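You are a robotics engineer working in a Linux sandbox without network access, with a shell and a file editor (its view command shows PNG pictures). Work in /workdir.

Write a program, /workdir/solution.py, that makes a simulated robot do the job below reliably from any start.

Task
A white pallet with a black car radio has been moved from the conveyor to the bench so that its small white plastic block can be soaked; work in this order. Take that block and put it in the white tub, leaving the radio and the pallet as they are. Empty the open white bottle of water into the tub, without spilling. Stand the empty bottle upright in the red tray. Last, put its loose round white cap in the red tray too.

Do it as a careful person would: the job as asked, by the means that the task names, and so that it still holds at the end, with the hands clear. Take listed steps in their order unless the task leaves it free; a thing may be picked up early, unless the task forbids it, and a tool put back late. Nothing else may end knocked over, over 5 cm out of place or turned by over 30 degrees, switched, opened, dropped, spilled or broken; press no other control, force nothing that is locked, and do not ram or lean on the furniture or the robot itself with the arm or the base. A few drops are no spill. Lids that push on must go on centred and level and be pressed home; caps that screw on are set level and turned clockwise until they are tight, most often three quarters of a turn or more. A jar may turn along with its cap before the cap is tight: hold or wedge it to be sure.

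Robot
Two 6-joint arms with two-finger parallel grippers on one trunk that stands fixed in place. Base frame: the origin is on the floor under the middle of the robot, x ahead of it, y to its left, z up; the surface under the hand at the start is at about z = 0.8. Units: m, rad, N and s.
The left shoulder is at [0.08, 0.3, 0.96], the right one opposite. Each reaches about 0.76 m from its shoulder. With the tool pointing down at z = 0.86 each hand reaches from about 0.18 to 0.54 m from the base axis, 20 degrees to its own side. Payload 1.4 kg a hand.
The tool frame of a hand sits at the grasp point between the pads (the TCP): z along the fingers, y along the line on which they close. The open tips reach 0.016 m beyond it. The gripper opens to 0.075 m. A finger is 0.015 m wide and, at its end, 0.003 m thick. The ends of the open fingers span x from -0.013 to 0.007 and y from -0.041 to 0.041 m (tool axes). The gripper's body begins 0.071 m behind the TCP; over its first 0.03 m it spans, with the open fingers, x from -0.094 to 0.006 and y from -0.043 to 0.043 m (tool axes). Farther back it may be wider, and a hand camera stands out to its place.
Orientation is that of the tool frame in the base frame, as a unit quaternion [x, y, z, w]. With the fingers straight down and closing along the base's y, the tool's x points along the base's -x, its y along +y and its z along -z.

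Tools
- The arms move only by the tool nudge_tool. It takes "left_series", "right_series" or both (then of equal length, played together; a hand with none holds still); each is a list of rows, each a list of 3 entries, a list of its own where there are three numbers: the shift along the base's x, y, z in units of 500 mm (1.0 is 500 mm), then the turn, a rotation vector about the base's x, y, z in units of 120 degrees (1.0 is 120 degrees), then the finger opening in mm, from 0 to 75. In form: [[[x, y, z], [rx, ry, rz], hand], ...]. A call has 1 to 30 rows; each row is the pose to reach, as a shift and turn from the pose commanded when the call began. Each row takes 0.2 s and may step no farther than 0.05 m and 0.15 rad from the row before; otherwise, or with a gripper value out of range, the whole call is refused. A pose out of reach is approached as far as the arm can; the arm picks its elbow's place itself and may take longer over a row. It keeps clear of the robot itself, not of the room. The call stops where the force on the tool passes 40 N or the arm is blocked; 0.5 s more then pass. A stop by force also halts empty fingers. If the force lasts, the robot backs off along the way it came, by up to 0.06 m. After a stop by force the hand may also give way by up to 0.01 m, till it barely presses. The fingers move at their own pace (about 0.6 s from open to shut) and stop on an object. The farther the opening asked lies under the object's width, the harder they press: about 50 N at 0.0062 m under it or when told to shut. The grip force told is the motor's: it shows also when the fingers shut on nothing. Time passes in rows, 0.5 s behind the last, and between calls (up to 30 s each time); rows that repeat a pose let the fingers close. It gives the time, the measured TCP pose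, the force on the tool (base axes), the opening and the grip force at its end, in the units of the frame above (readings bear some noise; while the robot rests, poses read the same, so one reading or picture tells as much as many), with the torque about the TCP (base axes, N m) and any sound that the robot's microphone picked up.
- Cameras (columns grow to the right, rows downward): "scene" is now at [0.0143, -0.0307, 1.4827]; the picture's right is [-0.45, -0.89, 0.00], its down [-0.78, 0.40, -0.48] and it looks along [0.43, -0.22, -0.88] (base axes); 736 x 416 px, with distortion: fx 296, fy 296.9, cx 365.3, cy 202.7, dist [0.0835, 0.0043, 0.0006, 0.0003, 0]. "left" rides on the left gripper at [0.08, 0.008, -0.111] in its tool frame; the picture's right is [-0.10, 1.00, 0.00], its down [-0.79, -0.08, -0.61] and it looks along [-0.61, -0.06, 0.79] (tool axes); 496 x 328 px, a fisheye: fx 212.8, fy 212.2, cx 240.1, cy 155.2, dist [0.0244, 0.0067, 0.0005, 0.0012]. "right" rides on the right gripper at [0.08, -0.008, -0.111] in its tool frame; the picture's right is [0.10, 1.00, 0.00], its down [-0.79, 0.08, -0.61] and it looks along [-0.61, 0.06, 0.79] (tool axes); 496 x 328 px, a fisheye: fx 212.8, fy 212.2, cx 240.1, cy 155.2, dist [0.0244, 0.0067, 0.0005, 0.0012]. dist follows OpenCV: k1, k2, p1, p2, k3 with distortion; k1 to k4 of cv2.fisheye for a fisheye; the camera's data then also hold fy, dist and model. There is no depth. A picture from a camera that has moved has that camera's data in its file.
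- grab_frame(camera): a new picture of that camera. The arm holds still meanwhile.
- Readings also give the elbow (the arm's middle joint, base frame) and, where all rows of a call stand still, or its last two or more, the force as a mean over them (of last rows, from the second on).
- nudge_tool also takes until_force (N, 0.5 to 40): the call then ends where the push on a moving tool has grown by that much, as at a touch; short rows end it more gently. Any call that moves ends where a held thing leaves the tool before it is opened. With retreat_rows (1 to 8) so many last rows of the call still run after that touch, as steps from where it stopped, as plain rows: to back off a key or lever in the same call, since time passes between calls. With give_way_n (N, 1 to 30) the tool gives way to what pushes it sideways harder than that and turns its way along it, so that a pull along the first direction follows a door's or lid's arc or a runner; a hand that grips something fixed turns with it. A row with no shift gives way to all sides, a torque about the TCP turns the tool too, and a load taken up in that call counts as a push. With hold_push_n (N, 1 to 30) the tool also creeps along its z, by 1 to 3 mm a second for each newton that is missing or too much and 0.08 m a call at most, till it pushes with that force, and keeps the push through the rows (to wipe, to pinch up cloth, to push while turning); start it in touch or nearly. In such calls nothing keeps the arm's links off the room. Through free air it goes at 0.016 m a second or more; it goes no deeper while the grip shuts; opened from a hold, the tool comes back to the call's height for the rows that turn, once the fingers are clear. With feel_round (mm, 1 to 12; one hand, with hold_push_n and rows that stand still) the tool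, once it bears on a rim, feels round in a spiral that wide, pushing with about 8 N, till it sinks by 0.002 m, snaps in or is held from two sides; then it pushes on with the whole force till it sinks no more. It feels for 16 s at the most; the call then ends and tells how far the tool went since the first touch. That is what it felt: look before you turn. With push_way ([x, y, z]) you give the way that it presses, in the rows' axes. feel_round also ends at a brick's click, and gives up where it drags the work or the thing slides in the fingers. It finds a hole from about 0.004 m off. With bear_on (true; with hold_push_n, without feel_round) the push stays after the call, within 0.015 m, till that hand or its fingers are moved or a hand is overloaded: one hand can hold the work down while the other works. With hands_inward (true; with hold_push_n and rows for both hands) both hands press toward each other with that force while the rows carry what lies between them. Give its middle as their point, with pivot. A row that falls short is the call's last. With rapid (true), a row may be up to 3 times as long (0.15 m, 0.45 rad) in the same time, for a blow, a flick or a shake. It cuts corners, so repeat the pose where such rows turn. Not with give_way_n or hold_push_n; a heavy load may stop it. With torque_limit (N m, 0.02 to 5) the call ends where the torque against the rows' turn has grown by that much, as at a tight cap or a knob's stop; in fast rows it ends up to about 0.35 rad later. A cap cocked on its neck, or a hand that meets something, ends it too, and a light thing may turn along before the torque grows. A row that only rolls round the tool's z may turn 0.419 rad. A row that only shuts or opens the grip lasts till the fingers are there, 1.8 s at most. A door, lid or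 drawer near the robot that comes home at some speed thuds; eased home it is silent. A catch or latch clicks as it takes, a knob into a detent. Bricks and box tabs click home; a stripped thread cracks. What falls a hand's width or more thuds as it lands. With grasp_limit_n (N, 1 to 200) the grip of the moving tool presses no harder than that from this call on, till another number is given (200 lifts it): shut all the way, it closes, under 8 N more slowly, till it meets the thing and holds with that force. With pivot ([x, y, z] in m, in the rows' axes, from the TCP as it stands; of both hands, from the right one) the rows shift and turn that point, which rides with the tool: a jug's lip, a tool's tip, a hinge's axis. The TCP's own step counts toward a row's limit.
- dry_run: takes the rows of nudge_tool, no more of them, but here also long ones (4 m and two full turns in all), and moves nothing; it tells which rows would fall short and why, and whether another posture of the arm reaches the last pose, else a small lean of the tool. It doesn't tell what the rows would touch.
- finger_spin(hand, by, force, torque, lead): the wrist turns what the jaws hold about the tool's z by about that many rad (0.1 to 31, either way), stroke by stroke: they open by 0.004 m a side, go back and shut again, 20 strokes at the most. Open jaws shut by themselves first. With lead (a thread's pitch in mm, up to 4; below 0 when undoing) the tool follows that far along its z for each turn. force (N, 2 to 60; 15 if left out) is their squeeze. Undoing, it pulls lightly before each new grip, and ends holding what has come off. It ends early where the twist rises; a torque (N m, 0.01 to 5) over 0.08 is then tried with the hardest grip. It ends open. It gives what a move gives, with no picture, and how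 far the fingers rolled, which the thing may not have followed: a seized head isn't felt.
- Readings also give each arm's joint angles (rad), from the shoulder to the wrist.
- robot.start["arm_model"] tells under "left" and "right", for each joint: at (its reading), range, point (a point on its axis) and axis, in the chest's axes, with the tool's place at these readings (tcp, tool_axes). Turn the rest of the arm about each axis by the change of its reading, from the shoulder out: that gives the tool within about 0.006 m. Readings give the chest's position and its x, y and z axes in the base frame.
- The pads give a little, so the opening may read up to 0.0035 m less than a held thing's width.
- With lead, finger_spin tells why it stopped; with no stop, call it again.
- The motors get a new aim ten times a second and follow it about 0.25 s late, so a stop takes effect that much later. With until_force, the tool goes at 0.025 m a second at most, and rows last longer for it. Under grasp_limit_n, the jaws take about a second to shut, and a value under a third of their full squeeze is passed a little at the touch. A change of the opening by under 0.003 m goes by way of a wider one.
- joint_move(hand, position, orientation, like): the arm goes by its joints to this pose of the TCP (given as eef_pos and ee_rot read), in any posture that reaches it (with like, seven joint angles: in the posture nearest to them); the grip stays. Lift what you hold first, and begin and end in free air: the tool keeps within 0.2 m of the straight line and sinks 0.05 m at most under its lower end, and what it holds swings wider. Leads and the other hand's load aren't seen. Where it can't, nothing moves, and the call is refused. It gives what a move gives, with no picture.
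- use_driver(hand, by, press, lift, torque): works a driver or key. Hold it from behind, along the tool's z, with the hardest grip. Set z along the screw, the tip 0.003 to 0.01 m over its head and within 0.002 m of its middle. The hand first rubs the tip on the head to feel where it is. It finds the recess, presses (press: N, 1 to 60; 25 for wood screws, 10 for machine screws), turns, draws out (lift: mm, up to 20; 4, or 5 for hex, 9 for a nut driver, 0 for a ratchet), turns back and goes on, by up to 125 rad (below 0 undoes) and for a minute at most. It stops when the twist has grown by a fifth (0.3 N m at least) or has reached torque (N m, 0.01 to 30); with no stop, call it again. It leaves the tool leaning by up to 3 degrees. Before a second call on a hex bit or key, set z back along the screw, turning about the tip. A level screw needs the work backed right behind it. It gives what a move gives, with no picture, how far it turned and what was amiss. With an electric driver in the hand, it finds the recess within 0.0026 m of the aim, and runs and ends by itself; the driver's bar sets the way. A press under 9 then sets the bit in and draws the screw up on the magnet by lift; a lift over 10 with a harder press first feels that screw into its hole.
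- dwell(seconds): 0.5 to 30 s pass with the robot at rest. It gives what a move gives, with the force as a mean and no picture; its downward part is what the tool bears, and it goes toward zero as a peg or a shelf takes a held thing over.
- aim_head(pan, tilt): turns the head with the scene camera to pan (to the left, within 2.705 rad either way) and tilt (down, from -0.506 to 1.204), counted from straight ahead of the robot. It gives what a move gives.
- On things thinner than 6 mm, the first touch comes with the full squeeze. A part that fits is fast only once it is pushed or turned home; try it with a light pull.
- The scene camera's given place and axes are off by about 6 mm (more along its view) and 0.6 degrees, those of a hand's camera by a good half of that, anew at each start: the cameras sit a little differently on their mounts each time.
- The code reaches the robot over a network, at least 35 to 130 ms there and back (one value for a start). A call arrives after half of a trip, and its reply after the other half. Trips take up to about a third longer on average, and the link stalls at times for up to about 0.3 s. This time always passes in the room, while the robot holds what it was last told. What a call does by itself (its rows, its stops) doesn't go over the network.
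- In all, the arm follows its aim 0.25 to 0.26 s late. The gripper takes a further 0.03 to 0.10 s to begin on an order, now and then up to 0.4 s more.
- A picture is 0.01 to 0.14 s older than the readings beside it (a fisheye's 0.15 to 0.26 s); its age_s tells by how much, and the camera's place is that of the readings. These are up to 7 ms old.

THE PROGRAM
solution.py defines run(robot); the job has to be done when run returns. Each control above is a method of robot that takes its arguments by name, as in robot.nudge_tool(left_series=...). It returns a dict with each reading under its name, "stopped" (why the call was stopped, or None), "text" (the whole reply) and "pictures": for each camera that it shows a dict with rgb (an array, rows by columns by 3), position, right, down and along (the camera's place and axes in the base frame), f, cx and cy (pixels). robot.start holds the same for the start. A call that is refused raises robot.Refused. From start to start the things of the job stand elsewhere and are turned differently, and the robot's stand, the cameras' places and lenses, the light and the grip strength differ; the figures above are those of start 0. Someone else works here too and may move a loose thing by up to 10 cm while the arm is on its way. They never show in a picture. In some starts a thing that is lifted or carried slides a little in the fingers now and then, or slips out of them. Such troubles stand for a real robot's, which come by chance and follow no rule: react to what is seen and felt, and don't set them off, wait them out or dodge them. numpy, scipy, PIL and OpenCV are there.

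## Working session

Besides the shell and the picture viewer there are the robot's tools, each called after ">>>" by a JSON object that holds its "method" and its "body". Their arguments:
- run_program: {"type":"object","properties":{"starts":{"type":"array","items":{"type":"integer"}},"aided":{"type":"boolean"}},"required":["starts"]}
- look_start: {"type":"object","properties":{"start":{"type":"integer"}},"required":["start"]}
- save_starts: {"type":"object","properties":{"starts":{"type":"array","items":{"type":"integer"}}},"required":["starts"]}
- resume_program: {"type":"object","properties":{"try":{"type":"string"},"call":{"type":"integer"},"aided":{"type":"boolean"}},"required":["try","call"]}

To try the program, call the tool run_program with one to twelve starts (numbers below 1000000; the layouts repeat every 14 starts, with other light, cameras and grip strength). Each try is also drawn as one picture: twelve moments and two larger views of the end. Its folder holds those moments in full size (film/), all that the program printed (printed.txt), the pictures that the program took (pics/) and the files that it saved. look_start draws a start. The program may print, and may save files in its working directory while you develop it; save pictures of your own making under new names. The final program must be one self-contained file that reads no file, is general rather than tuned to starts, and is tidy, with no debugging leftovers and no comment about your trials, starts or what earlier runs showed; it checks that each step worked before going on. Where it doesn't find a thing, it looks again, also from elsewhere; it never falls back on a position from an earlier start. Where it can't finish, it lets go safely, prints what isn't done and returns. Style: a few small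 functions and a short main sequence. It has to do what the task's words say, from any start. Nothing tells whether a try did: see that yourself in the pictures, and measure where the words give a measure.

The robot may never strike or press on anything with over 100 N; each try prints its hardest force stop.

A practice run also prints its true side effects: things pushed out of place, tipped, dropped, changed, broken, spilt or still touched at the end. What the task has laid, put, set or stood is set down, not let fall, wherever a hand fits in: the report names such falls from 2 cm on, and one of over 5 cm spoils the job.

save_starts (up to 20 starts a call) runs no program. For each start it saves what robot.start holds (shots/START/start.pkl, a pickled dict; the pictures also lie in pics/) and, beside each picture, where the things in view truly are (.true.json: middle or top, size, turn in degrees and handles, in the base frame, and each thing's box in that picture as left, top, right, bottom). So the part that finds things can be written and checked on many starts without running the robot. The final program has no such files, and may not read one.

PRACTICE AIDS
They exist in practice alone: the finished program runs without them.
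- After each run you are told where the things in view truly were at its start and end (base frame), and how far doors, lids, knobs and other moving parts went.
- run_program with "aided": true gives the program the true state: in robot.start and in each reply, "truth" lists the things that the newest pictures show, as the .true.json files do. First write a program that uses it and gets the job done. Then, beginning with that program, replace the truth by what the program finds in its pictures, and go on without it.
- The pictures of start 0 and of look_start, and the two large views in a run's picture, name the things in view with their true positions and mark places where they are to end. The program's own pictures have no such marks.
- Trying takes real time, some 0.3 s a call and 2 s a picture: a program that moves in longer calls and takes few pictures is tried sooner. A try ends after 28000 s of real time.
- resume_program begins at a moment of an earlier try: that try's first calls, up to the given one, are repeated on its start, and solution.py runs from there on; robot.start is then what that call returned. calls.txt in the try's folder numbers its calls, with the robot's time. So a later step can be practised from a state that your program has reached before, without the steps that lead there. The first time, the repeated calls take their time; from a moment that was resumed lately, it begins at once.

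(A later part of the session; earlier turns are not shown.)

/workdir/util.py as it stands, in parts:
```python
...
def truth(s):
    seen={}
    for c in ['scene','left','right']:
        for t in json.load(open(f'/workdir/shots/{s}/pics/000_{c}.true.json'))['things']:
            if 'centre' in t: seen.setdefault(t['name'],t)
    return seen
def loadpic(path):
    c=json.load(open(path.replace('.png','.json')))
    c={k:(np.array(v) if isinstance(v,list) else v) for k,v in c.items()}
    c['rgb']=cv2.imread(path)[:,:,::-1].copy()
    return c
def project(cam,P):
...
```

View /workdir/v/o.png

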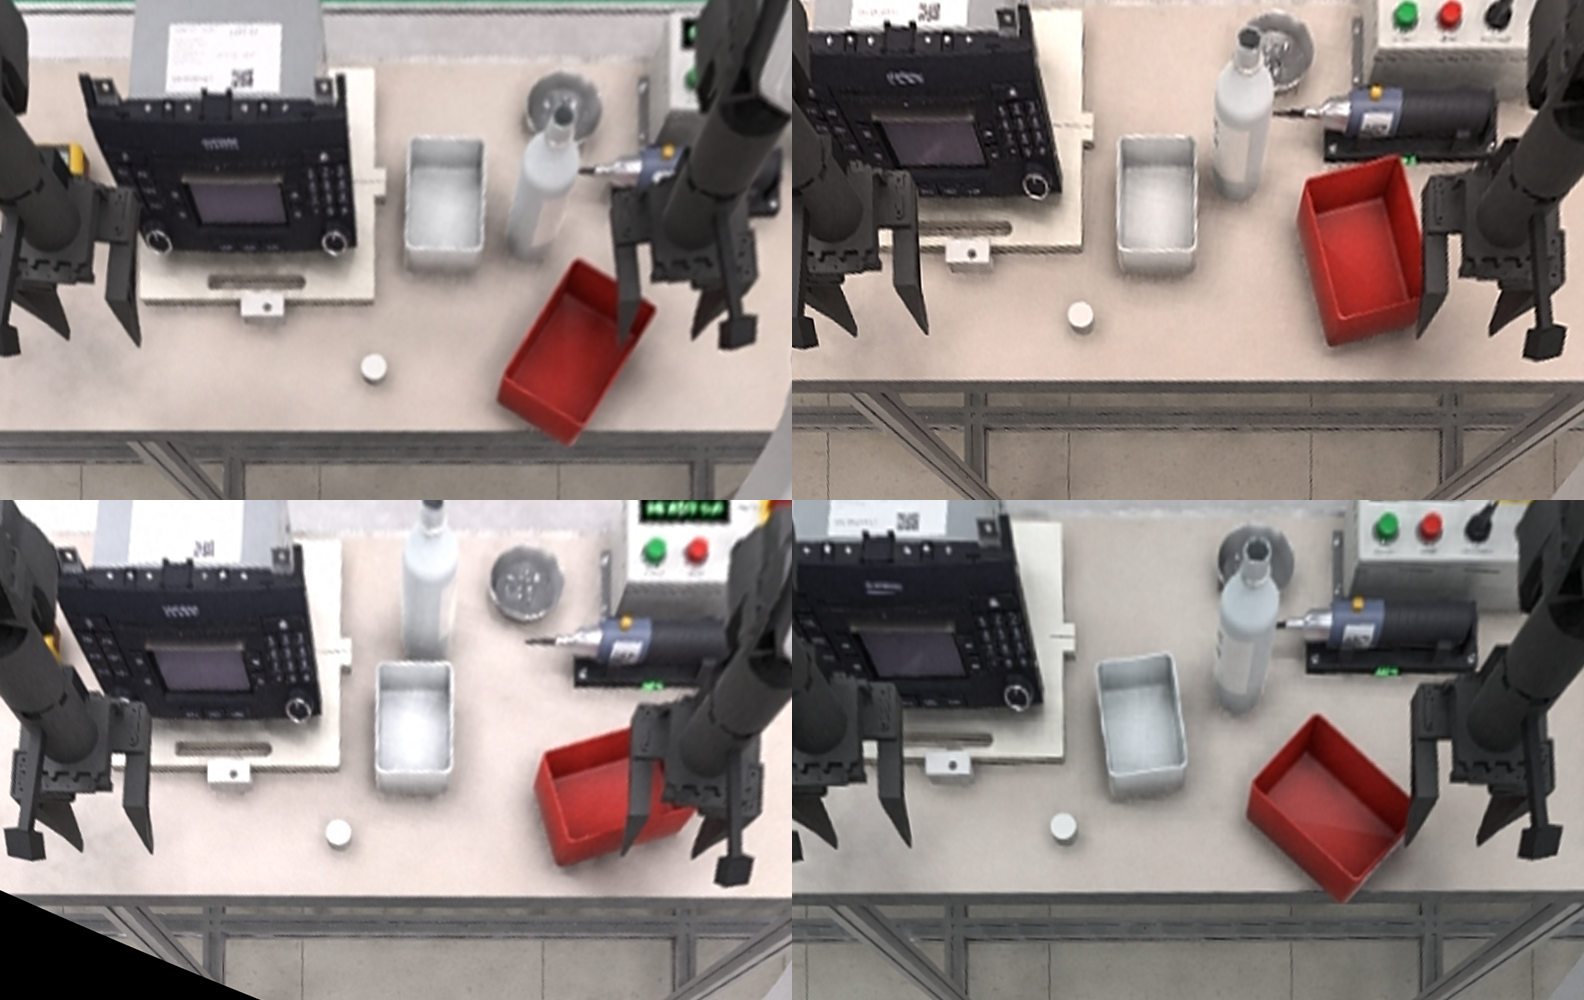

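View /workdir/v/l.png

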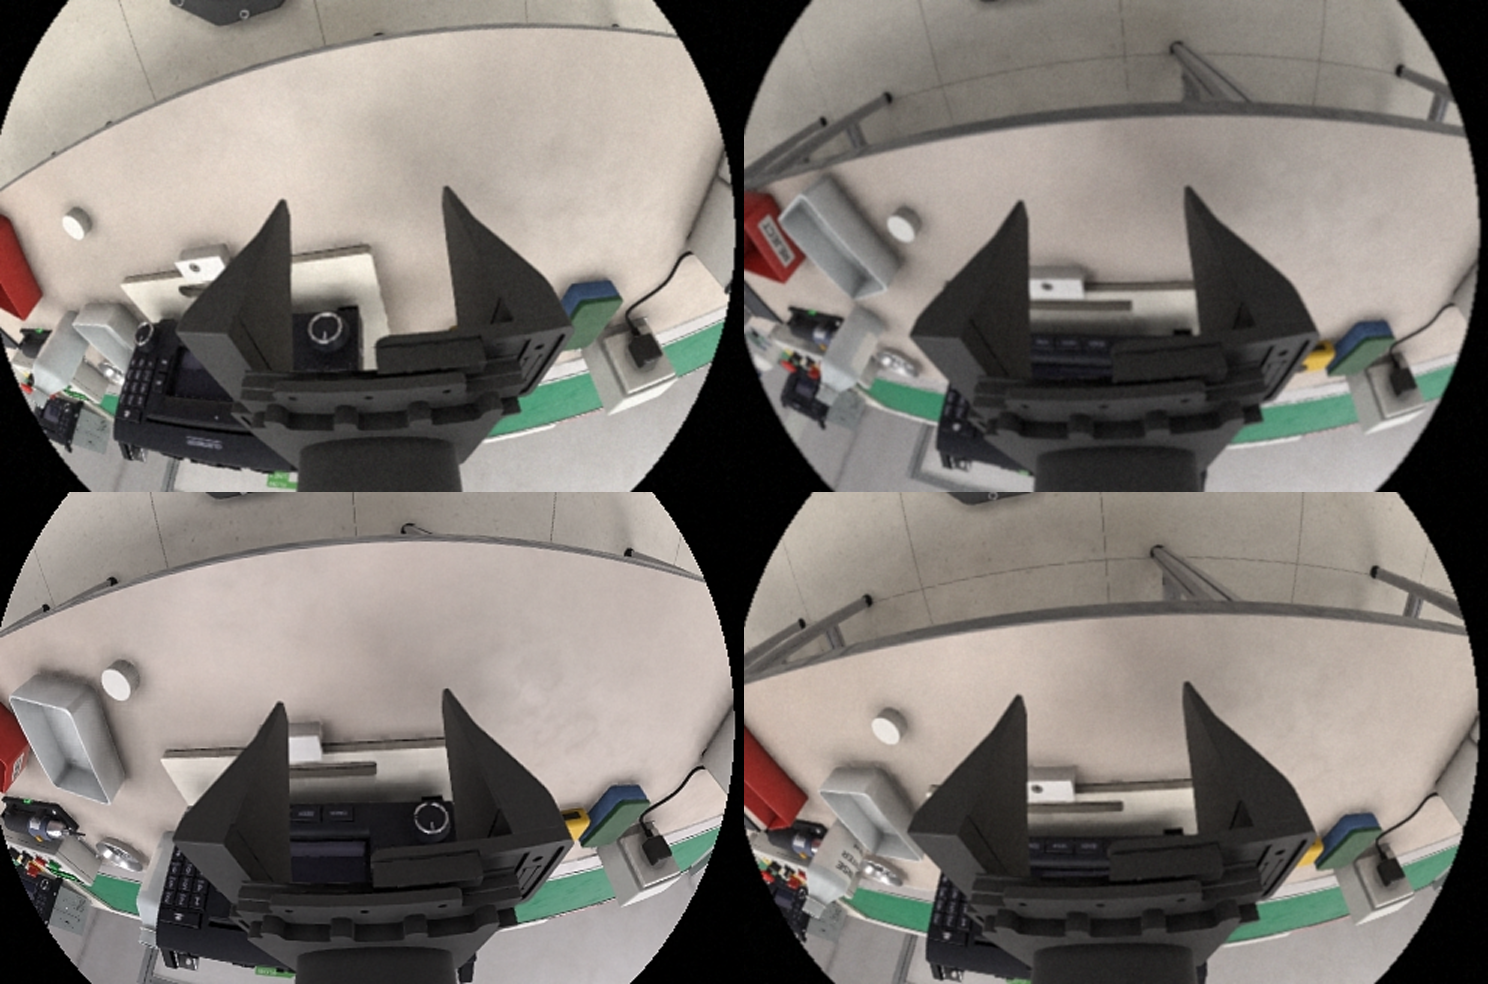

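```bash
cd /workdir; cat > solution.py <<'E'
import numpy as np, time, pickle
from scipy.spatial.transform import Rotation as Rot

def tool(heading, lean, roll=0):
    return Rot.from_euler('z', heading, degrees=True)*Rot.from_euler('y', 180-lean, degrees=True)*Rot.from_euler('z', roll, degrees=True)

class A:
    def __init__(s, robot, side):
        s.robot, s.side = robot, side; s.r = robot.start; s.w=75
    def pose(s):
        return np.array(s.r[s.side+'_eef_pos']), Rot.from_quat(s.r[s.side+'_ee_rot'])
    def go(s, p, R, w=None, **kw):
        if w is not None: s.w=w
        p0,R0=s.pose(); d=np.array(p)-p0; rv=(R*R0.inv()).as_rotvec()
        n=int(min(30,max(1,np.ceil(max(np.linalg.norm(d)/0.03,np.linalg.norm(rv)/0.12)))))
        rows=[[list(d*k/n/0.5),list(rv*k/n/np.radians(120)),s.w] for k in range(1,n+1)]
        s.r=s.robot.nudge_tool(**{s.side+'_series':rows},**kw)
        p1,R1=s.pose()
        print(s.side,'t',s.r['clock'],'err',np.round((p1-p)*1000,1),np.round((R1*R.inv()).as_rotvec(degrees=True),1),s.r['stopped'],list(s.r['pictures']),s.r[s.side+'_contact_force'],s.r[s.side+'_joint angles'])

def run(robot):
    L,Rr=A(robot,'left'),A(robot,'right')
    L.go([0.36,0.3,1.0],tool(0,0))
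    print(L.r['text']); print(L.r.keys())
    Rr.go([0.36,-0.3,1.0],tool(0,0))
    L.go([0.25,0.55,1.05],tool(45,0))
    Rr.go([0.25,-0.55,1.05],tool(-45,0))
    r=robot.aim_head(pan=0,tilt=0.95); print(r['text'], list(r['pictures']))
    r=robot.grab_frame(camera='scene'); print(r['text'], r.keys())
    print(robot.dry_run(right_series=[[[0.5,0.5,0],[0,0,0],75],[[1.5,0.5,0],[0,0,0],75]]))
    Rr.go([0.40,-0.10,1.10],tool(0,0))
    Rr.go([0.40,-0.10,1.10],tool(0,0))
    robot.grab_frame(camera='right')
    robot.grab_frame(camera='scene')
    Rr.go([0.47,-0.22,1.0],tool(20,55))
    Rr.go([0.47,-0.22,1.0],tool(20,55))
    robot.grab_frame(camera='right')
    robot.grab_frame(camera='scene')
    Rr.go([0.40,-0.05,1.15],tool(40,70))
    Rr.go([0.40,-0.05,1.15],tool(40,70))
    robot.aim_head(pan=-0.2,tilt=0.8)
    robot.grab_frame(camera='scene')
    Rr.go([0.40,-0.05,1.15],tool(40,80,-90))
    Rr.go([0.40,-0.05,1.15],tool(40,80,-90))
    robot.grab_frame(camera='scene')
    L.go([0.40,0.14,0.95],tool(0,30))
    L.go([0.43,0.14,0.88],tool(0,30))
    L.go([0.43,0.14,0.88],tool(0,30))
    r=robot.grab_frame(camera='left')
    print(r.get('truth'))
    robot.grab_frame(camera='scene')
E
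```

```text
(no output)
```

>>> {"method": "run_program", "body": {"starts": [0], "aided": true}}

```text
start 0: the program ran to its end; ended at 27 s after 27 calls; force stops 0; side effects: none; picture: runs/002_start0/film.png
truly, at the start (base frame, m): small white edge block middle [0.472, 0.142, 0.809], turned -90.0 degrees; sponge tub middle [0.584, -0.073, 0.82], turned 178.0 degrees; rinse water bottle middle [0.562, -0.177, 0.874], turned 12.0 degrees; reject tray top [0.405, -0.222, 0.804], turned 58.0 degrees; lid middle [0.4, 0.01, 0.808], turned -90.0 degrees; reject tray middle [0.405, -0.222, 0.827], turned 58.0 degrees; radio volume knob middle [0.52, 0.248, 0.855], turned to 0.0 degrees (shut 0.0, open 270.0); radio mute key middle [0.532, 0.256, 0.888], slid to -0.0 (shut 0.0, open 0.001); radio aux key middle [0.534, 0.256, 0.904], slid to -0.0 (shut 0.0, open 0.001); radio test key middle [0.53, 0.237, 0.888], slid to -0.0 (shut 0.0, open 0.001); radio fm key middle [0.536, 0.256, 0.92], slid to -0.0 (shut 0.0, open 0.001); radio disc key middle [0.532, 0.237, 0.904], slid to -0.0 (shut 0.0, open 0.001); radio am key middle [0.534, 0.237, 0.92], slid to -0.0 (shut 0.0, open 0.001); radio lower left soft key middle [0.527, 0.211, 0.881], slid to -0.0 (shut 0.0, open 0.001); radio power key middle [0.538, 0.246, 0.936], slid to -0.0 (shut 0.0, open 0.001); radio upper left soft key middle [0.53, 0.211, 0.902], slid to -0.0 (shut 0.0, open 0.001)
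truly, at the end (base frame, m): small white edge block middle [0.472, 0.142, 0.809], turned -90.0 degrees; sponge tub middle [0.584, -0.073, 0.82], turned 178.0 degrees; rinse water bottle middle [0.562, -0.177, 0.874], turned 12.0 degrees; reject tray top [0.405, -0.222, 0.804], turned 58.0 degrees; lid middle [0.4, 0.01, 0.808], turned -90.0 degrees; reject tray middle [0.405, -0.222, 0.827], turned 58.0 degrees; radio seek key middle [0.52, 0.15, 0.844], slid to -0.0 (shut 0.0, open 0.001); radio tone key middle [0.521, 0.124, 0.844], slid to -0.0 (shut 0.0, open 0.001); radio back key middle [0.521, 0.176, 0.844], slid to -0.0 (shut 0.0, open 0.001); radio lower right soft key middle [0.527, 0.088, 0.881], slid to -0.0 (shut 0.0, open 0.001); radio upper right soft key middle [0.53, 0.088, 0.902], slid to -0.0 (shut 0.0, open 0.001); radio star key middle [0.529, 0.068, 0.882], slid to -0.0 (shut 0.0, open 0.001); radio number seven key middle [0.53, 0.068, 0.895], slid to -0.0 (shut 0.0, open 0.001); radio tuning knob middle [0.52, 0.052, 0.854], turned to 0.0 degrees (shut 0.0, open 300.0); radio number four key middle [0.532, 0.068, 0.908], slid to -0.0 (shut 0.0, open 0.001); radio number zero key middle [0.53, 0.053, 0.882], slid to -0.0 (shut 0.0, open 0.001)
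truly, parts that move: radio volume knob turns from 0 (shut) to 270 (open) degrees: 0 at the start, 0 to 0 on the way, 0 at the end; radio mute key slides from 0 (shut) to 1 (open) mm: -0 at the start, -0 to -0 on the way, -0 at the end; radio aux key slides from 0 (shut) to 1 (open) mm: -0 at the start, -0 to -0 on the way, -0 at the end; radio test key slides from 0 (shut) to 1 (open) mm: -0 at the start, -0 to -0 on the way, -0 at the end; radio fm key slides from 0 (shut) to 1 (open) mm: -0 at the start, -0 to -0 on the way, -0 at the end; radio disc key slides from 0 (shut) to 1 (open) mm: -0 at the start, -0 to -0 on the way, -0 at the end; radio am key slides from 0 (shut) to 1 (open) mm: -0 at the start, -0 to -0 on the way, -0 at the end; radio lower left soft key slides from 0 (shut) to 1 (open) mm: -0 at the start, -0 to -0 on the way, -0 at the end
0.04], 'yaw': 178.0, 'tilt': 0, 'foot_top_z': [0.8, 0.84]}, {'name': 'rinse water bottle', 'centre': [0.562, -0.177, 0.874], 'size': [0.06, 0.06, 0.148], 'yaw': 12.0, 'tilt': 0, 'foot_top_z': [0.8, 0.948]}, {'name': 'reject tray', 'top': [0.405, -0.222, 0.804], 'size': [0.104, 0.154], 'yaw': 58.0}, {'name': 'lid', 'centre': [0.4, 0.01, 0.808], 'size': [0.03, 0.03, 0.016], 'yaw': -90.0, 'tilt': 0, 'foot_top_z': [0.8, 0.816]}, {'name': 'reject tray', 'centre': [0.405, -0.222, 0.827], 'size': [0.11, 0.16, 0.055], 'yaw': 58.0, 'tilt': 0, 'foot_top_z': [0.8, 0.855]}, {'name': 'radio seek key', 'centre': [0.52, 0.15, 0.844], 'handles': [[0.518, 0.15, 0.844]], 'moves': 'slides', 'axis': [0.99, 0.0, -0.14], 'now': -0.0, 'shut_open': [0.0, 0.001]}, {'name': 'radio tone key', 'centre': [0.521, 0.124, 0.844], 'handles': [[0.519, 0.124, 0.844]], 'moves': 'slides', 'axis': [0.99, 0.03, -0.14], 'now': -0.0, 'shut_open': [0.0, 0.001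]}, {'name': 'radio back key', 'centre': [0.521, 0.176, 0.844], 'handles': [[0.519, 0.176, 0.844]], 'moves': 'slides', 'axis': [0.99, -0.03, -0.14], 'now': -0.0, 'shut_open': [0.0, 0.001]}, {'name': 'radio lower right soft key', 'centre': [0.527, 0.088, 0.881], 'handles': [[0.525, 0.088, 0.881]], 'moves': 'slides', 'axis': [0.99, 0.06, -0.14], 'now': -0.0, 'shut_open': [0.0, 0.001]}, {'name': 'radio upper right soft key', 'centre': [0.53, 0.088, 0.902], 'handles': [[0.528, 0.088, 0.902]], 'moves': 'slides', 'axis': [0.99, 0.06, -0.14], 'now': -0.0, 'shut_open': [0.0, 0.001]}, {'name': 'radio lower left soft key', 'centre': [0.527, 0.211, 0.881], 'handles': [[0.525, 0.211, 0.881]], 'moves': 'slides', 'axis': [0.99, -0.06, -0.14], 'now': -0.0, 'shut_open': [0.0, 0.001]}, {'name': 'radio star key', 'centre': [0.529, 0.068, 0.882], 'handles': [[0.526, 0.068, 0.882]], 'moves': 'slides', 'axis': [0.99, 0.08, -0.14], 'now': -0.0, 'shut_open': [0.0, 0.001]}, {'name': 'radio upper left soft key', 'centre': [0.53, 0.211, 0.902], 'handles': [[0.528, 0.211, 0.902]], 'moves': 'slides', 'axis': [0.99, -0.06, -0.14], 'now': -0.0, 'shut_open': [0.0, 0.001]}, {'name': 'radio number seven key', 'centre': [0.53, 0.068, 0.895], 'handles': [[0.528, 0.068, 0.895]], 'moves': 'slides', 'axis': [0.99, 0.08, -0.14], 'now': -0.0, 'shut_open': [0.0, 0.001]}, {'name': 'radio tuning knob', 'centre': [0.52, 0.052, 0.854], 'handles': [[0.518, 0.052, 0.854]], 'moves': 'turns', 'axis': [0.99, 0.0, -0.14], 'pivot': [0.526, 0.052, 0.853], 'now': 0.0, 'shut_open': [0.0, 300.0]}]
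```

```bash
cd /workdir/runs/002_start0; ls . pics film; cut -c1-330 printed.txt | grep -v "^\[{"; head -c 1500 calls.txt
```

```text
.:
calls.txt
film
film.png
pics
printed.txt
solution.py

film:
00_0s.png
01_7s.png
02_8s.png
03_8s.png
04_10s.png
05_14s.png
06_18s.png
07_22s.png
08_27s.png
09_27s.png
10_27s.png
11_27s.png

pics:
000_left.json
000_left.png
000_right.json
000_right.png
000_scene.json
000_scene.png
007_scene.json
007_scene.png
011_right.json
011_right.png
012_scene.json
012_scene.png
015_right.json
015_right.png
016_scene.json
016_scene.png
020_scene.json
020_scene.png
023_scene.json
023_scene.png
027_left.json
027_left.png
029_scene.json
029_scene.png
left t 1.4 err [-0.8  0.6 -5.6] [ 0.1  0.7 -0.3] None [] [-2.1, 0.1, -3.2] [0.0, 0.286, 0.0, 1.442, 1.426, 1.573, -0.007]
clock: 1.4
left_eef_pos: [0.3592, 0.3006, 0.9944]
left_ee_rot: [0.003, 1.0, 0.001, -0.006]
left_contact_force: [-2.1, 0.1, -3.2]
left_torque: [0.04, -0.05, -0.02]
left_width: 0.0749
left_gripper_force: 0.1
left_joint angles: [0.0, 0.286, 0.0, 1.442, 1.426, 1.573, -0.007]
left_elbow: [0.155, 0.3, 1.2132]
right_eef_pos: [0.3978, -0.2975, 0.8841]
right_ee_rot: [-0.005, 1.0, 0.003, 0.001]
right_contact_force: [0.1, -0.9, 0.4]
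right_torque: [0.0, 0.0, -0.02]
right_width: 0.0749
right_gripper_force: 0.0
right_joint angles: [0.005, 0.468, 0.0, 1.628, 1.044, 1.566, -0.005]
right_elbow: [0.1991, -0.299, 1.196]
left joints allow a turn about the tool's z of: [2.094, -2.094]
chest position: [-0.0001, -0.0001, 0.9599]
chest axes: [[1.0, 0.0, 0.0], [0.0, 1.0, 0.0], [0.0, 0.0, 1.0]]
head pan, tilt: [-0.471, 1.073]
dict_keys(['stopped', 'text', 'clock', 'left_eef_pos', 'left_ee_rot', 'left_contact_force', 'left_torque', 'left_width', 'left_gripper_force', 'left_joint angles', 'left_elbow', 'right_eef_pos', 'right_ee_rot', 'right_contact_force', 'right_torque', 'right_width', 'right_gripper_force', 'right_joint angles', 'right_elbow', "left
right t 3.0 err [-1.6  2.2 -4.4] [0.1 0.8 0.3] None [] [-4.5, 0.2, -4.0] [0.005, 0.288, 0.0, 1.436, 1.433, 1.569, 0.002]
left t 5.0 err [  45.  -101.5  -20.6] [  0.6  -0.5 -17.7] None [] [-2.1, -2.2, -2.9] [-0.55, 0.199, 0.0, 1.407, 1.524, 1.574, -0.073]
right t 6.9 err [ 44.1  99.9 -21.8] [-0.5 -0.2 17.8] None [] [-0.4, 0.5, -1.6] [-0.555, 0.202, 0.0, 1.408, 1.522, 1.576, -0.08]
clock: 8.3
left_eef_pos: [0.2951, 0.4486, 1.0295]
left_ee_rot: [-0.236, 0.972, 0.003, 0.006]
left_contact_force: [-2.1, -2.2, -2.1]
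left_torque: [0.02, -0.04, 0.04]
left_width: 0.0749
left_gripper_force: 0.1
left_joint angles: [-0.552, 0.199, 0.0, 1.407, 1.524, 1.574, -0.073]
left_elbow: [0.121, 0.338, 1.219]
right_eef_pos: [0.2939, -0.4502, 1.0284]
right_ee_rot: [0.235, 0.972, -0.003, 0.003]
right_contact_force: [-0.7, 1.1, -0.8]
right_torque: [-0.04, -0.01, -0.04]
right_width: 0.0749
right_gripper_force: 0.1
right_joint angles: [-0.555, 0.202, 0.0, 1.408, 1.524, 1.574, -0.08]
right_elbow: [0.122, -0.338, 1.2191]
chest position: [-0.0001, -0.0001, 0.9599]
chest axes: [[1.0, 0.0, 0.0], [0.0, 1.0, 0.0], [0.0, 0.0, 1.0]]
head pan, tilt: [0.0, 0.949] []
taken dict_keys(['stopped', 'text', 'taken', 'truth', 'pictures'])
{'stopped': None, 'text': 'right hand would fall short: row 1, 2 (row 1: joint 4 at its end (1 is at the shoulder); short by 0.309 m and 0.0 rad; no clear posture reaches the last pose from here)', 'right hand would fall short': 'row 1, 2 (row 1: joint 4 at its end (1 is at the shoulder); short by 0.309 m and 0.0 rad; no clear p
right t 9.2 err [-100.  -335.3  -69.4] [ -0.3  -0.5 -25.7] None [] [5.1, -2.6, 3.5] [-0.503, 0.192, 0.0, 1.41, 1.531, 1.574, -0.054]
right t 10.0 err [ -94.3 -315.2  -66.1] [ -0.5  -1.  -24.2] None [] [1.1, -1.2, 0.1] [-0.435, 0.171, 0.0, 1.422, 1.531, 1.574, -0.01]
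right t 12.7 err [-0.2 -0.5  6.8] [ 0.5 -0.8 -0.7] None [] [1.1, -0.8, 3.1] [0.138, -0.087, 0.0, 2.075, 0.187, 1.405, -0.108]
right t 13.4 err [-0.3  1.9 -1.9] [-0.2  0.2  0.2] None [] [-2.3, -1.1, -1.2] [0.141, -0.07, 0.0, 2.08, 0.185, 1.4, -0.126]
right t 15.8 err [-0.3 -0.5 -4.9] [-0.4  0.4  0.5] None [] [2.3, -0.3, 1.0] [0.597, -0.206, 0.0, 1.808, 0.332, 1.468, -0.04]
right t 16.6 err [-0.2 -0.3 -3.7] [-0.3  0.4  0.2] None [] [-0.7, -1.2, -3.3] [0.6, -0.206, 0.0, 1.803, 0.333, 1.475, -0.035]
right t 21.2 err [1.5 0.2 4.5] [-0.1  0.1  0. ] None [] [2.1, 1.9, 3.0] [0.759, -0.33, 0.0, 2.192, -0.115, 1.63, -1.559]
right t 21.9 err [ 0.1  0.2 -0.9] [-0.   0.2  0.1] None [] [2.5, 2.3, 2.4] [0.763, -0.333, 0.0, 2.213, -0.131, 1.632, -1.557]
left t 25.0 err [-5.1  2.8  2. ] [-0.1  0.5 -0.1] None [] [-4.8, 4.8, -2.9] [0.494, 0.106, 0.0, 1.857, 0.712, 1.805, 0.436]
left t 26.2 err [ 4.9 -3.4  5.9] [-0.3 -0.7  0.2] None [] [-3.3, 0.0, 2.7] [0.461, 0.298, 0.0, 1.901, 0.452, 1.798, 0.408]
left t 27.0 err [-0.4  0.1 -2.2] [ 0.   0.1 -0.1] None [] [-0.1, -0.8, 1.1] [0.457, 0.298, 0.0, 1.932, 0.435, 1.792, 0.401]
1 1.4 s nudge_tool
2 3.0 s nudge_tool
3 5.0 s nudge_tool
4 6.9 s nudge_tool
5 8.3 s aim_head
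6 8.3 s grab_frame
7 8.4 s dry_run
8 9.2 s nudge_tool
9 10.0 s nudge_tool
10 10.1 s grab_frame
11 10.1 s grab_frame
12 12.7 s nudge_tool
13 13.4 s nudge_tool
14 13.5 s grab_frame
15 13.5 s grab_frame
16 15.8 s nudge_tool
17 16.6 s nudge_tool
18 17.8 s aim_head
19 17.8 s grab_frame
20 21.2 s nudge_tool
21 21.9 s nudge_tool
22 22.0 s grab_frame
23 25.0 s nudge_tool
24 26.2 s nudge_tool
25 27.0 s nudge_tool
26 27.0 s grab_frame
27 27.1 s grab_frame
```

View /workdir/runs/002_start0/film.png

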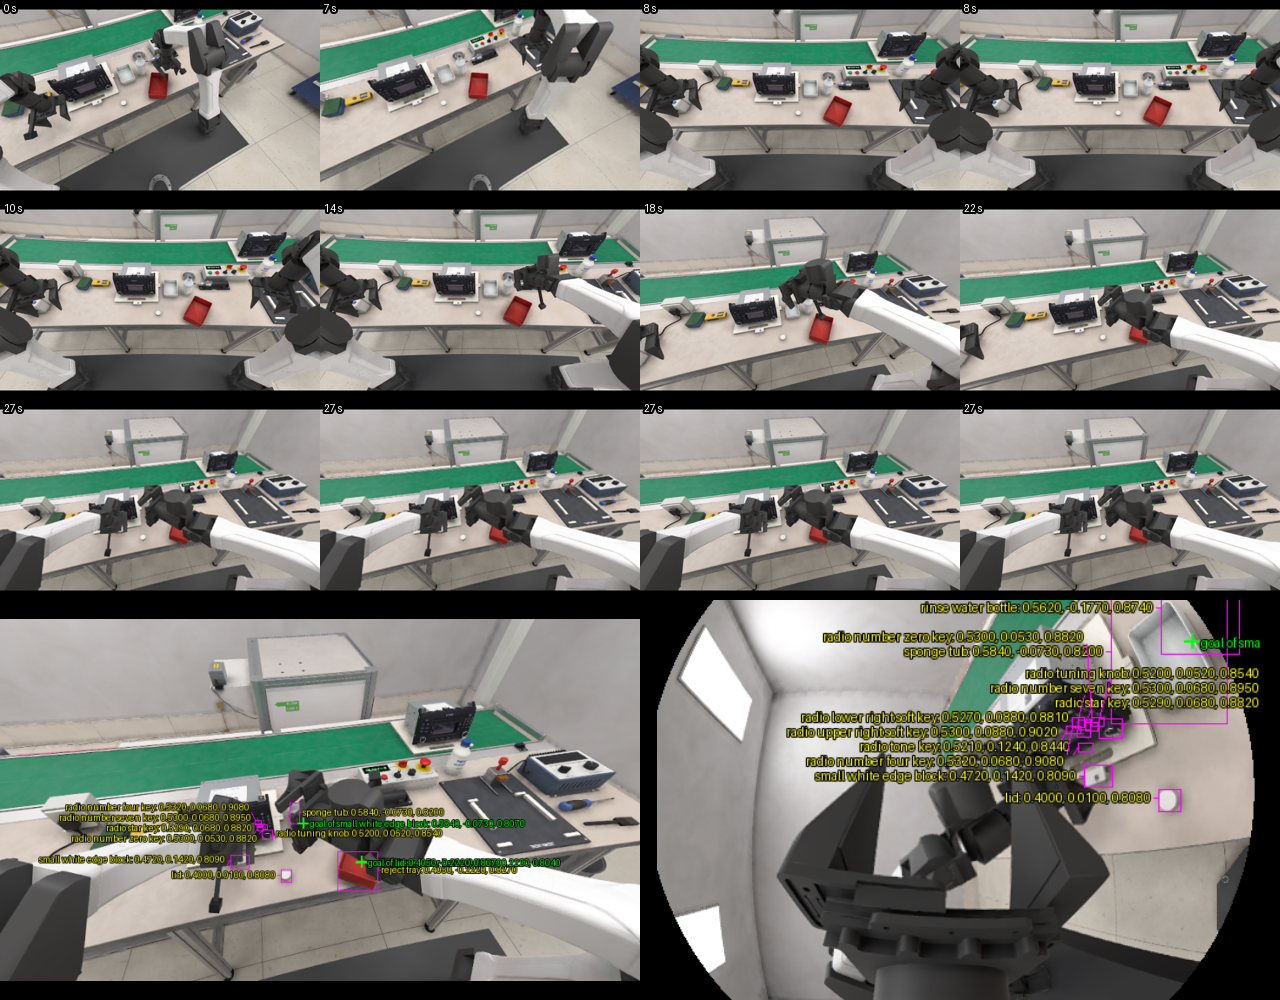

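```bash
cd /workdir; python3 -c "
from util import *
P='runs/002_start0/pics/'
r=lambda n:cv2.imread(P+n)
up=lambda a,k:cv2.resize(a,None,fx=k,fy=k,interpolation=cv2.INTER_CUBIC)
top=np.hstack([up(r('015_right.png'),1.5),up(r('027_left.png'),1.5)])
bot=np.hstack([up(r('016_scene.png')[60:224,380:628],3),up(r('023_scene.png')[130:294,280:528],3)])
cv2.imwrite('v/a.png',np.vstack([top,bot]))
"
```

```text
(no output)
```

View /workdir/v/a.png

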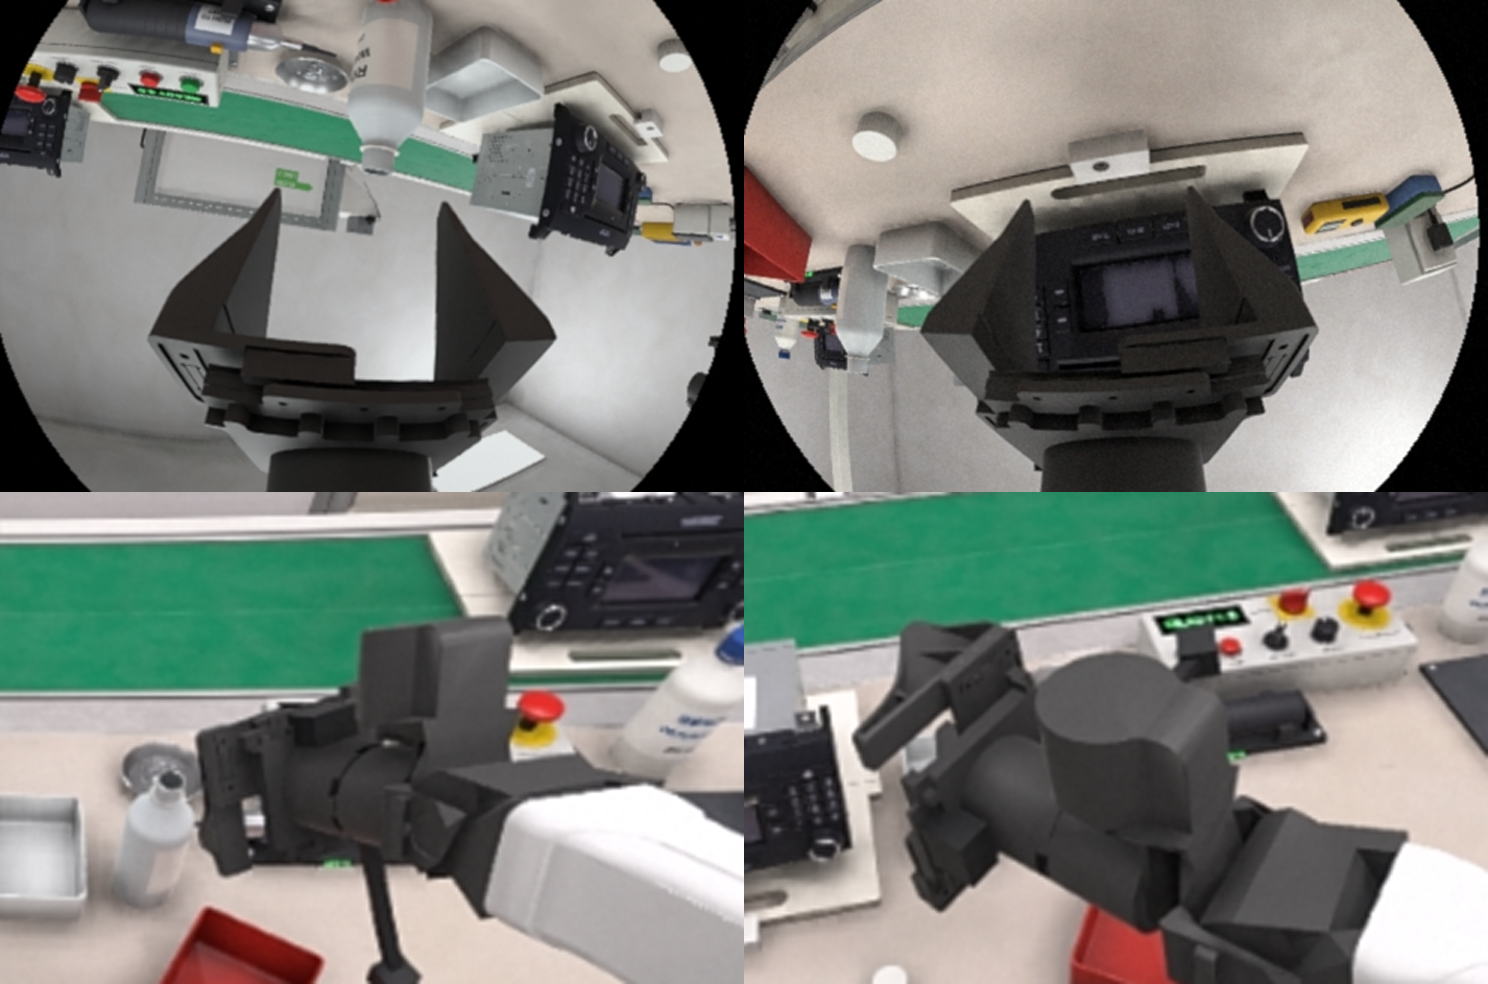

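```bash
cd /workdir; cat >> util.py <<'E'
def wire(t):
    c=np.array(t['centre']); s=np.array(t['size']); a=np.radians(t['yaw'])
    R=np.array([[np.cos(a),-np.sin(a),0],[np.sin(a),np.cos(a),0],[0,0,1]])
    if t['name'] in('lid','rinse water bottle'):
        u=np.linspace(0,2*np.pi,40)
        ring=lambda r,z:np.c_[r*np.cos(u),r*np.sin(u),0*u+z]+c
        if t['name']=='lid': return [ring(s[0]/2,-s[2]/2),ring(s[0]/2,s[2]/2)]
        return [ring(s[0]/2,-s[2]/2),ring(s[0]/2,-s[2]/2+.11),ring(.013,s[2]/2)]
    q=np.array([[1,1],[1,-1],[-1,-1],[-1,1],[1,1]])*s[:2]/2
    q=np.vstack([np.linspace(q[i],q[i+1],8) for i in range(4)])
    return [np.c_[q,np.full(len(q),z)]@R.T+c for z in(-s[2]/2,s[2]/2)]
def overlay(cam,things,k=2):
    im=cv2.resize(cam['rgb'][:,:,::-1],None,fx=k,fy=k,interpolation=cv2.INTER_CUBIC)
    for t in things:
        if 'size' not in t or 'centre' not in t: continue
        for w in wire(t):
            cv2.polylines(im,[np.int32(((project(cam,w)+.5)*k-.5)*16)],False,(0,255,255),1,cv2.LINE_AA,4)
    return im
E
python3 -c "
from util import *
P='runs/002_start0/pics/'
T=truth(0).values()
top=np.hstack([overlay(loadpic(P+n),T,1.6)[:300] for n in ('015_right.png','027_left.png')])
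bot=overlay(loadpic(P+'007_scene.png'),T,6)[120*6:270*6,260*6:260*6+top.shape[1]]
cv2.imwrite('v/a.png',np.vstack([top,bot]))
"
```

```text
(no output)
```

View /workdir/v/a.png

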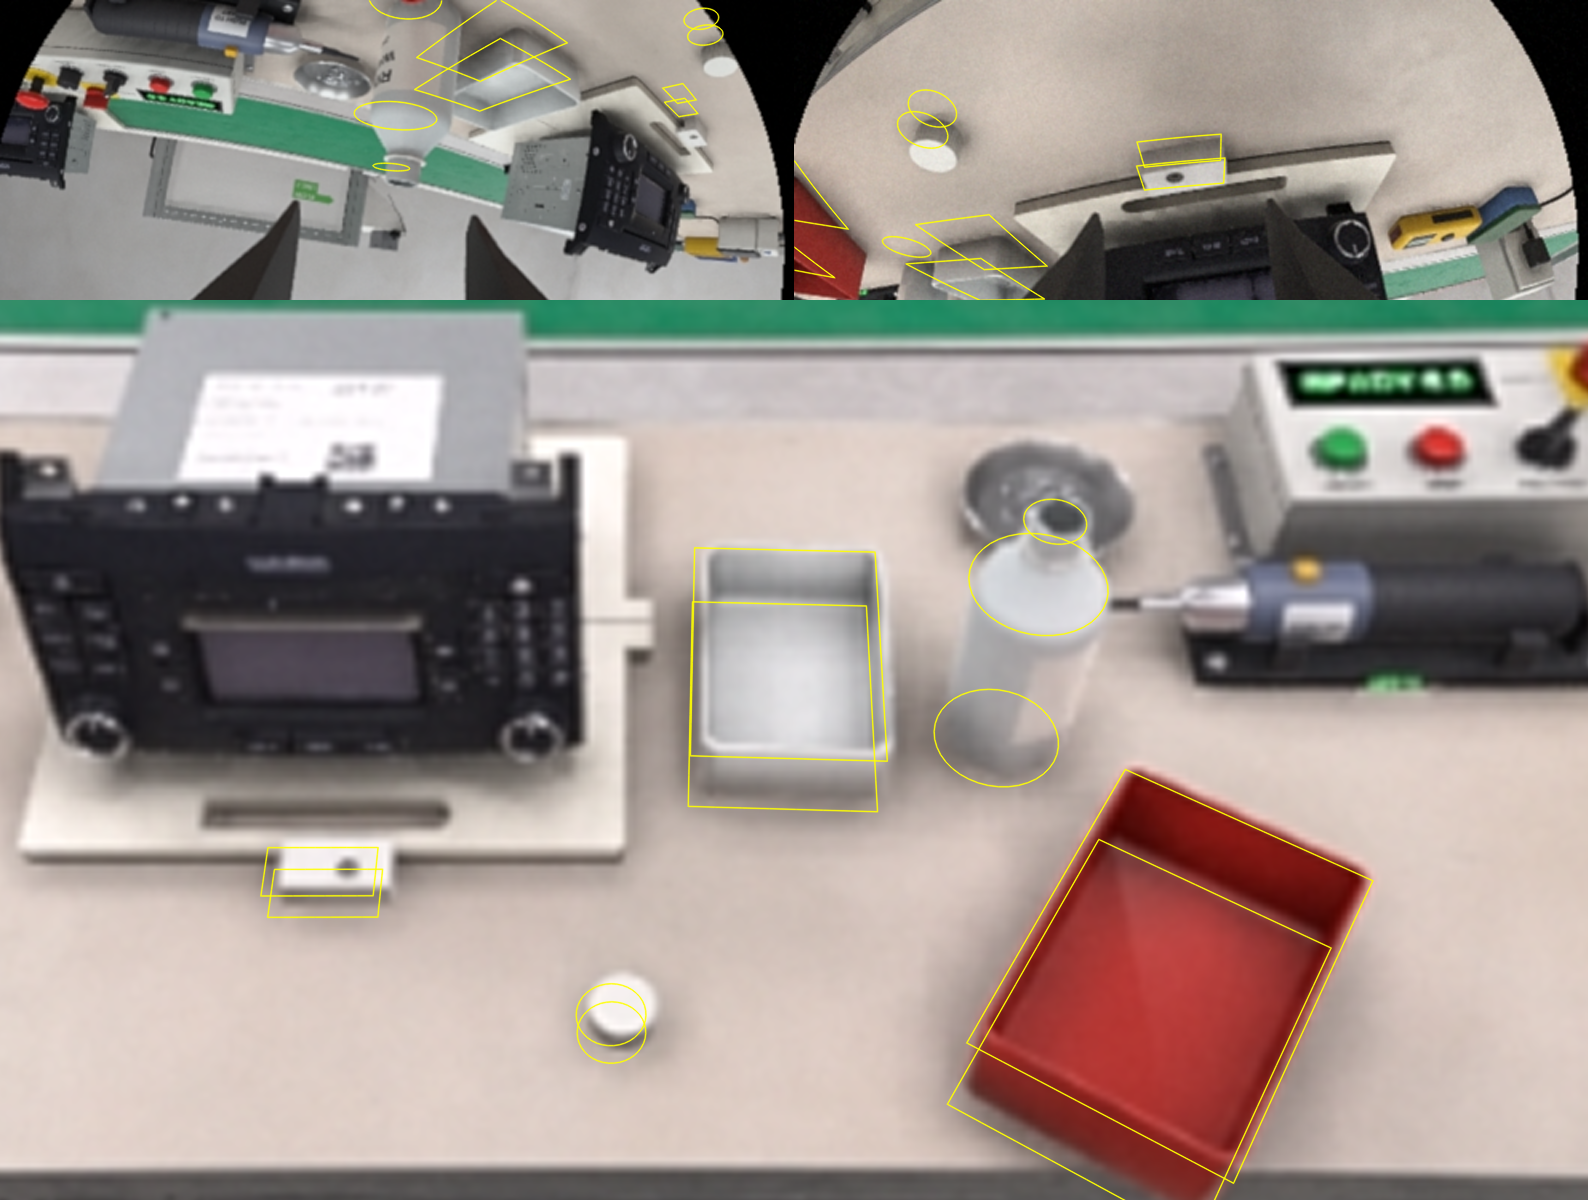

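```bash
cd /workdir; python3 - <<'E'
s=open('solution.py').read()
s=s[:s.index('def run')]+'''
def run(robot):
    L,Rr=A(robot,'left'),A(robot,'right')
    log={}
    def snap(n,cam='scene'):
        r=robot.grab_frame(camera=cam); log[n]=(r['pictures'][cam],Rr.r['right_eef_pos'],Rr.r['right_ee_rot'],Rr.r['right_width'])
    L.go([0.36,0.3,0.98],tool(0,10))
    L.go([0.3,0.55,1.05],tool(45,40))
    Rr.go([0.38,-0.3,0.98],tool(0,10))
    Rr.go([0.42,-0.2,1.15],tool(20,70))
    Rr.go([0.36,0.05,1.25],tool(85,90))
    robot.aim_head(pan=-0.1,tilt=0.6)
    for n,roll,w in (('a',57,75),('b',57,0),('c',-33,0),('d',-33,75),('e',-33,30)):
        Rr.go([0.36,0.05,1.25],tool(85,90,roll),w)
        Rr.go([0.36,0.05,1.25],tool(85,90,roll),w)
        snap(n); snap(n+'h','right')
    pickle.dump(log,open('log.pkl','wb'))
'''
open('solution.py','w').write(s)
E
```

```text
(no output)
```

>>> {"method": "run_program", "body": {"starts": [13]}}

```text
start 13: the program ran to its end; ended at 26 s after 26 calls; force stops 0; side effects: none; picture: runs/003_start13/film.png
truly, at the start (base frame, m): small white edge block middle [0.522, 0.242, 0.809], turned -90.0 degrees; sponge tub middle [0.559, 0.018, 0.82], turned 7.0 degrees; rinse water bottle middle [0.62, -0.095, 0.874], turned 170.0 degrees; reject tray top [0.456, -0.195, 0.804], turned -43.0 degrees; lid middle [0.45, 0.11, 0.808], turned -90.0 degrees; reject tray middle [0.456, -0.195, 0.827], turned -43.0 degrees; radio lower left soft key middle [0.577, 0.311, 0.881], slid to -0.0 (shut 0.0, open 0.001); radio back key middle [0.571, 0.276, 0.844], slid to -0.0 (shut 0.0, open 0.001); radio volume knob middle [0.57, 0.348, 0.855], turned to 0.0 degrees (shut 0.0, open 270.0); radio upper left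 soft key middle [0.58, 0.311, 0.902], slid to -0.0 (shut 0.0, open 0.001); radio seek key middle [0.57, 0.25, 0.844], slid to -0.0 (shut 0.0, open 0.001); radio test key middle [0.58, 0.337, 0.888], slid to -0.0 (shut 0.0, open 0.001); radio disc key middle [0.582, 0.337, 0.904], slid to -0.0 (shut 0.0, open 0.001); radio mute key middle [0.582, 0.356, 0.888], slid to -0.0 (shut 0.0, open 0.001); radio am key middle [0.584, 0.337, 0.92], slid to -0.0 (shut 0.0, open 0.001); radio tone key middle [0.571, 0.224, 0.844], slid to -0.0 (shut 0.0, open 0.001)
truly, at the end (base frame, m): small white edge block middle [0.522, 0.242, 0.809], turned -90.0 degrees; sponge tub middle [0.559, 0.018, 0.82], turned 7.0 degrees; rinse water bottle middle [0.62, -0.095, 0.874], turned 170.0 degrees; reject tray top [0.456, -0.195, 0.804], turned -43.0 degrees; lid middle [0.45, 0.11, 0.808], turned -90.0 degrees; reject tray middle [0.456, -0.195, 0.827], turned -43.0 degrees; radio fm key middle [0.586, 0.356, 0.92], slid to -0.0 (shut 0.0, open 0.001); radio power key middle [0.588, 0.346, 0.936], slid to -0.0 (shut 0.0, open 0.001); radio aux key middle [0.584, 0.356, 0.904], slid to -0.0 (shut 0.0, open 0.001); radio mute key middle [0.582, 0.356, 0.888], slid to -0.0 (shut 0.0, open 0.001); radio am key middle [0.584, 0.337, 0.92], slid to -0.0 (shut 0.0, open 0.001); radio disc key middle [0.582, 0.337, 0.904], slid to -0.0 (shut 0.0, open 0.001); radio test key middle [0.58, 0.337, 0.888], slid to -0.0 (shut 0.0, open 0.001); radio volume knob middle [0.57, 0.348, 0.855], turned to 0.0 degrees (shut 0.0, open 270.0); radio upper left soft key middle [0.58, 0.311, 0.902], slid to -0.0 (shut 0.0, open 0.001); radio eject key middle [0.588, 0.153, 0.936], slid to -0.0 (shut 0.0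, open 0.001)
truly, parts that move: radio lower left soft key slides from 0 (shut) to 1 (open) mm: -0 at the start, -0 to -0 on the way, -0 at the end; radio back key slides from 0 (shut) to 1 (open) mm: -0 at the start, -0 to -0 on the way, -0 at the end; radio volume knob turns from 0 (shut) to 270 (open) degrees: 0 at the start, 0 to 0 on the way, 0 at the end; radio upper left soft key slides from 0 (shut) to 1 (open) mm: -0 at the start, -0 to -0 on the way, -0 at the end; radio seek key slides from 0 (shut) to 1 (open) mm: -0 at the start, -0 to -0 on the way, -0 at the end; radio test key slides from 0 (shut) to 1 (open) mm: -0 at the start, -0 to -0 on the way, -0 at the end; radio disc key slides from 0 (shut) to 1 (open) mm: -0 at the start, -0 to -0 on the way, -0 at the end; radio mute key slides from 0 (shut) to 1 (open) mm: -0 at the start, -0 to -0 on the way, -0 at the end
left t 1.4 err [ 0.1  0.9 -2.1] [ 0.4  0.5 -0.2] None [] [-0.2, -0.8, -1.1] [0.0, 0.119, 0.0, 1.691, 1.164, 1.578, -0.003]
left t 3.9 err [-3.3 -3.1 -2.5] [-0.3  0.5 -0.4] None [] [-1.6, -3.1, -3.5] [-0.813, -0.173, 0.0, 1.822, 0.805, 1.552, -0.026]
right t 5.3 err [-2.7  0.3 -6.1] [-0.1  0.7  0.1] None [] [5.3, -1.9, 0.5] [0.002, 0.19, 0.0, 1.625, 1.164, 1.573, 0.0]
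right t 7.9 err [ 2.5 -0.9  5.6] [ 0.4 -0.  -0.5] None [] [1.4, 0.5, 0.7] [0.22, -0.374, 0.0, 1.89, 0.401, 1.456, -0.035]
right t 10.5 err [ 0.5 -2.5 -1.5] [ 0.3 -0.1 -0.2] None [] [-5.0, -3.8, -5.1] [0.567, 0.003, 0.0, 1.538, 0.021, 0.658, 0.005]
right t 14.5 err [-3.4  2.5  8. ] [ 1.  -1.1  0.1] None [] [1.4, 2.6, 2.9] [0.522, 0.103, 0.0, 1.492, -0.061, 0.609, 1.007]
right t 15.3 err [0.8 0.5 0.7] [ 0.3 -0.1 -0.2] None [] [2.1, 2.2, 4.6] [0.511, 0.11, 0.0, 1.497, -0.045, 0.6, 1.002]
right t 16.9 err [ 0.4  0.3 -5.3] [-0.6  0.8  0.3] None [] [-2.3, 0.2, -0.5] [0.511, 0.113, 0.0, 1.499, -0.023, 0.593, 0.991]
right t 17.7 err [ 1.3  0.2 -3.6] [-0.4  0.5 -0. ] None [] [-0.9, 0.7, -2.8] [0.511, 0.113, 0.0, 1.499, -0.031, 0.599, 0.993]
right t 21.2 err [ 3.   0.7 -0.4] [-0.1  0.5  0.8] None [] [3.3, 2.4, 3.4] [0.611, -0.045, 0.0, 1.602, 0.019, 0.684, -0.571]
right t 22.0 err [-0.4  0.   0. ] [-0.1 -0.3 -0.4] None [] [2.8, 2.3, 1.3] [0.623, -0.07, 0.0, 1.625, 0.016, 0.717, -0.581]
right t 23.5 err [-1.4  0.2  0.8] [ 0.1 -0.5  0. ] None [] [-0.2, -0.8, -1.8] [0.623, -0.068, 0.0, 1.627, 0.009, 0.709, -0.581]
right t 24.2 err [-1.  -0.2 -0.4] [-0.  -0.2  0. ] None [] [-2.0, -2.1, -3.5] [0.621, -0.068, 0.0, 1.627, 0.014, 0.709, -0.581]
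right t 25.2 err [-0.7 -0.7 -0.1] [-0.  -0.2  0. ] None [] [-1.9, -1.8, -3.0] [0.62, -0.068, 0.0, 1.625, 0.016, 0.707, -0.581]
right t 26.1 err [ 0.  -0.6  2.5] [ 0.1 -0.2 -0. ] None [] [-2.6, -1.5, -3.5] [0.618, -0.065, 0.0, 1.616, 0.016, 0.707, -0.576]
```

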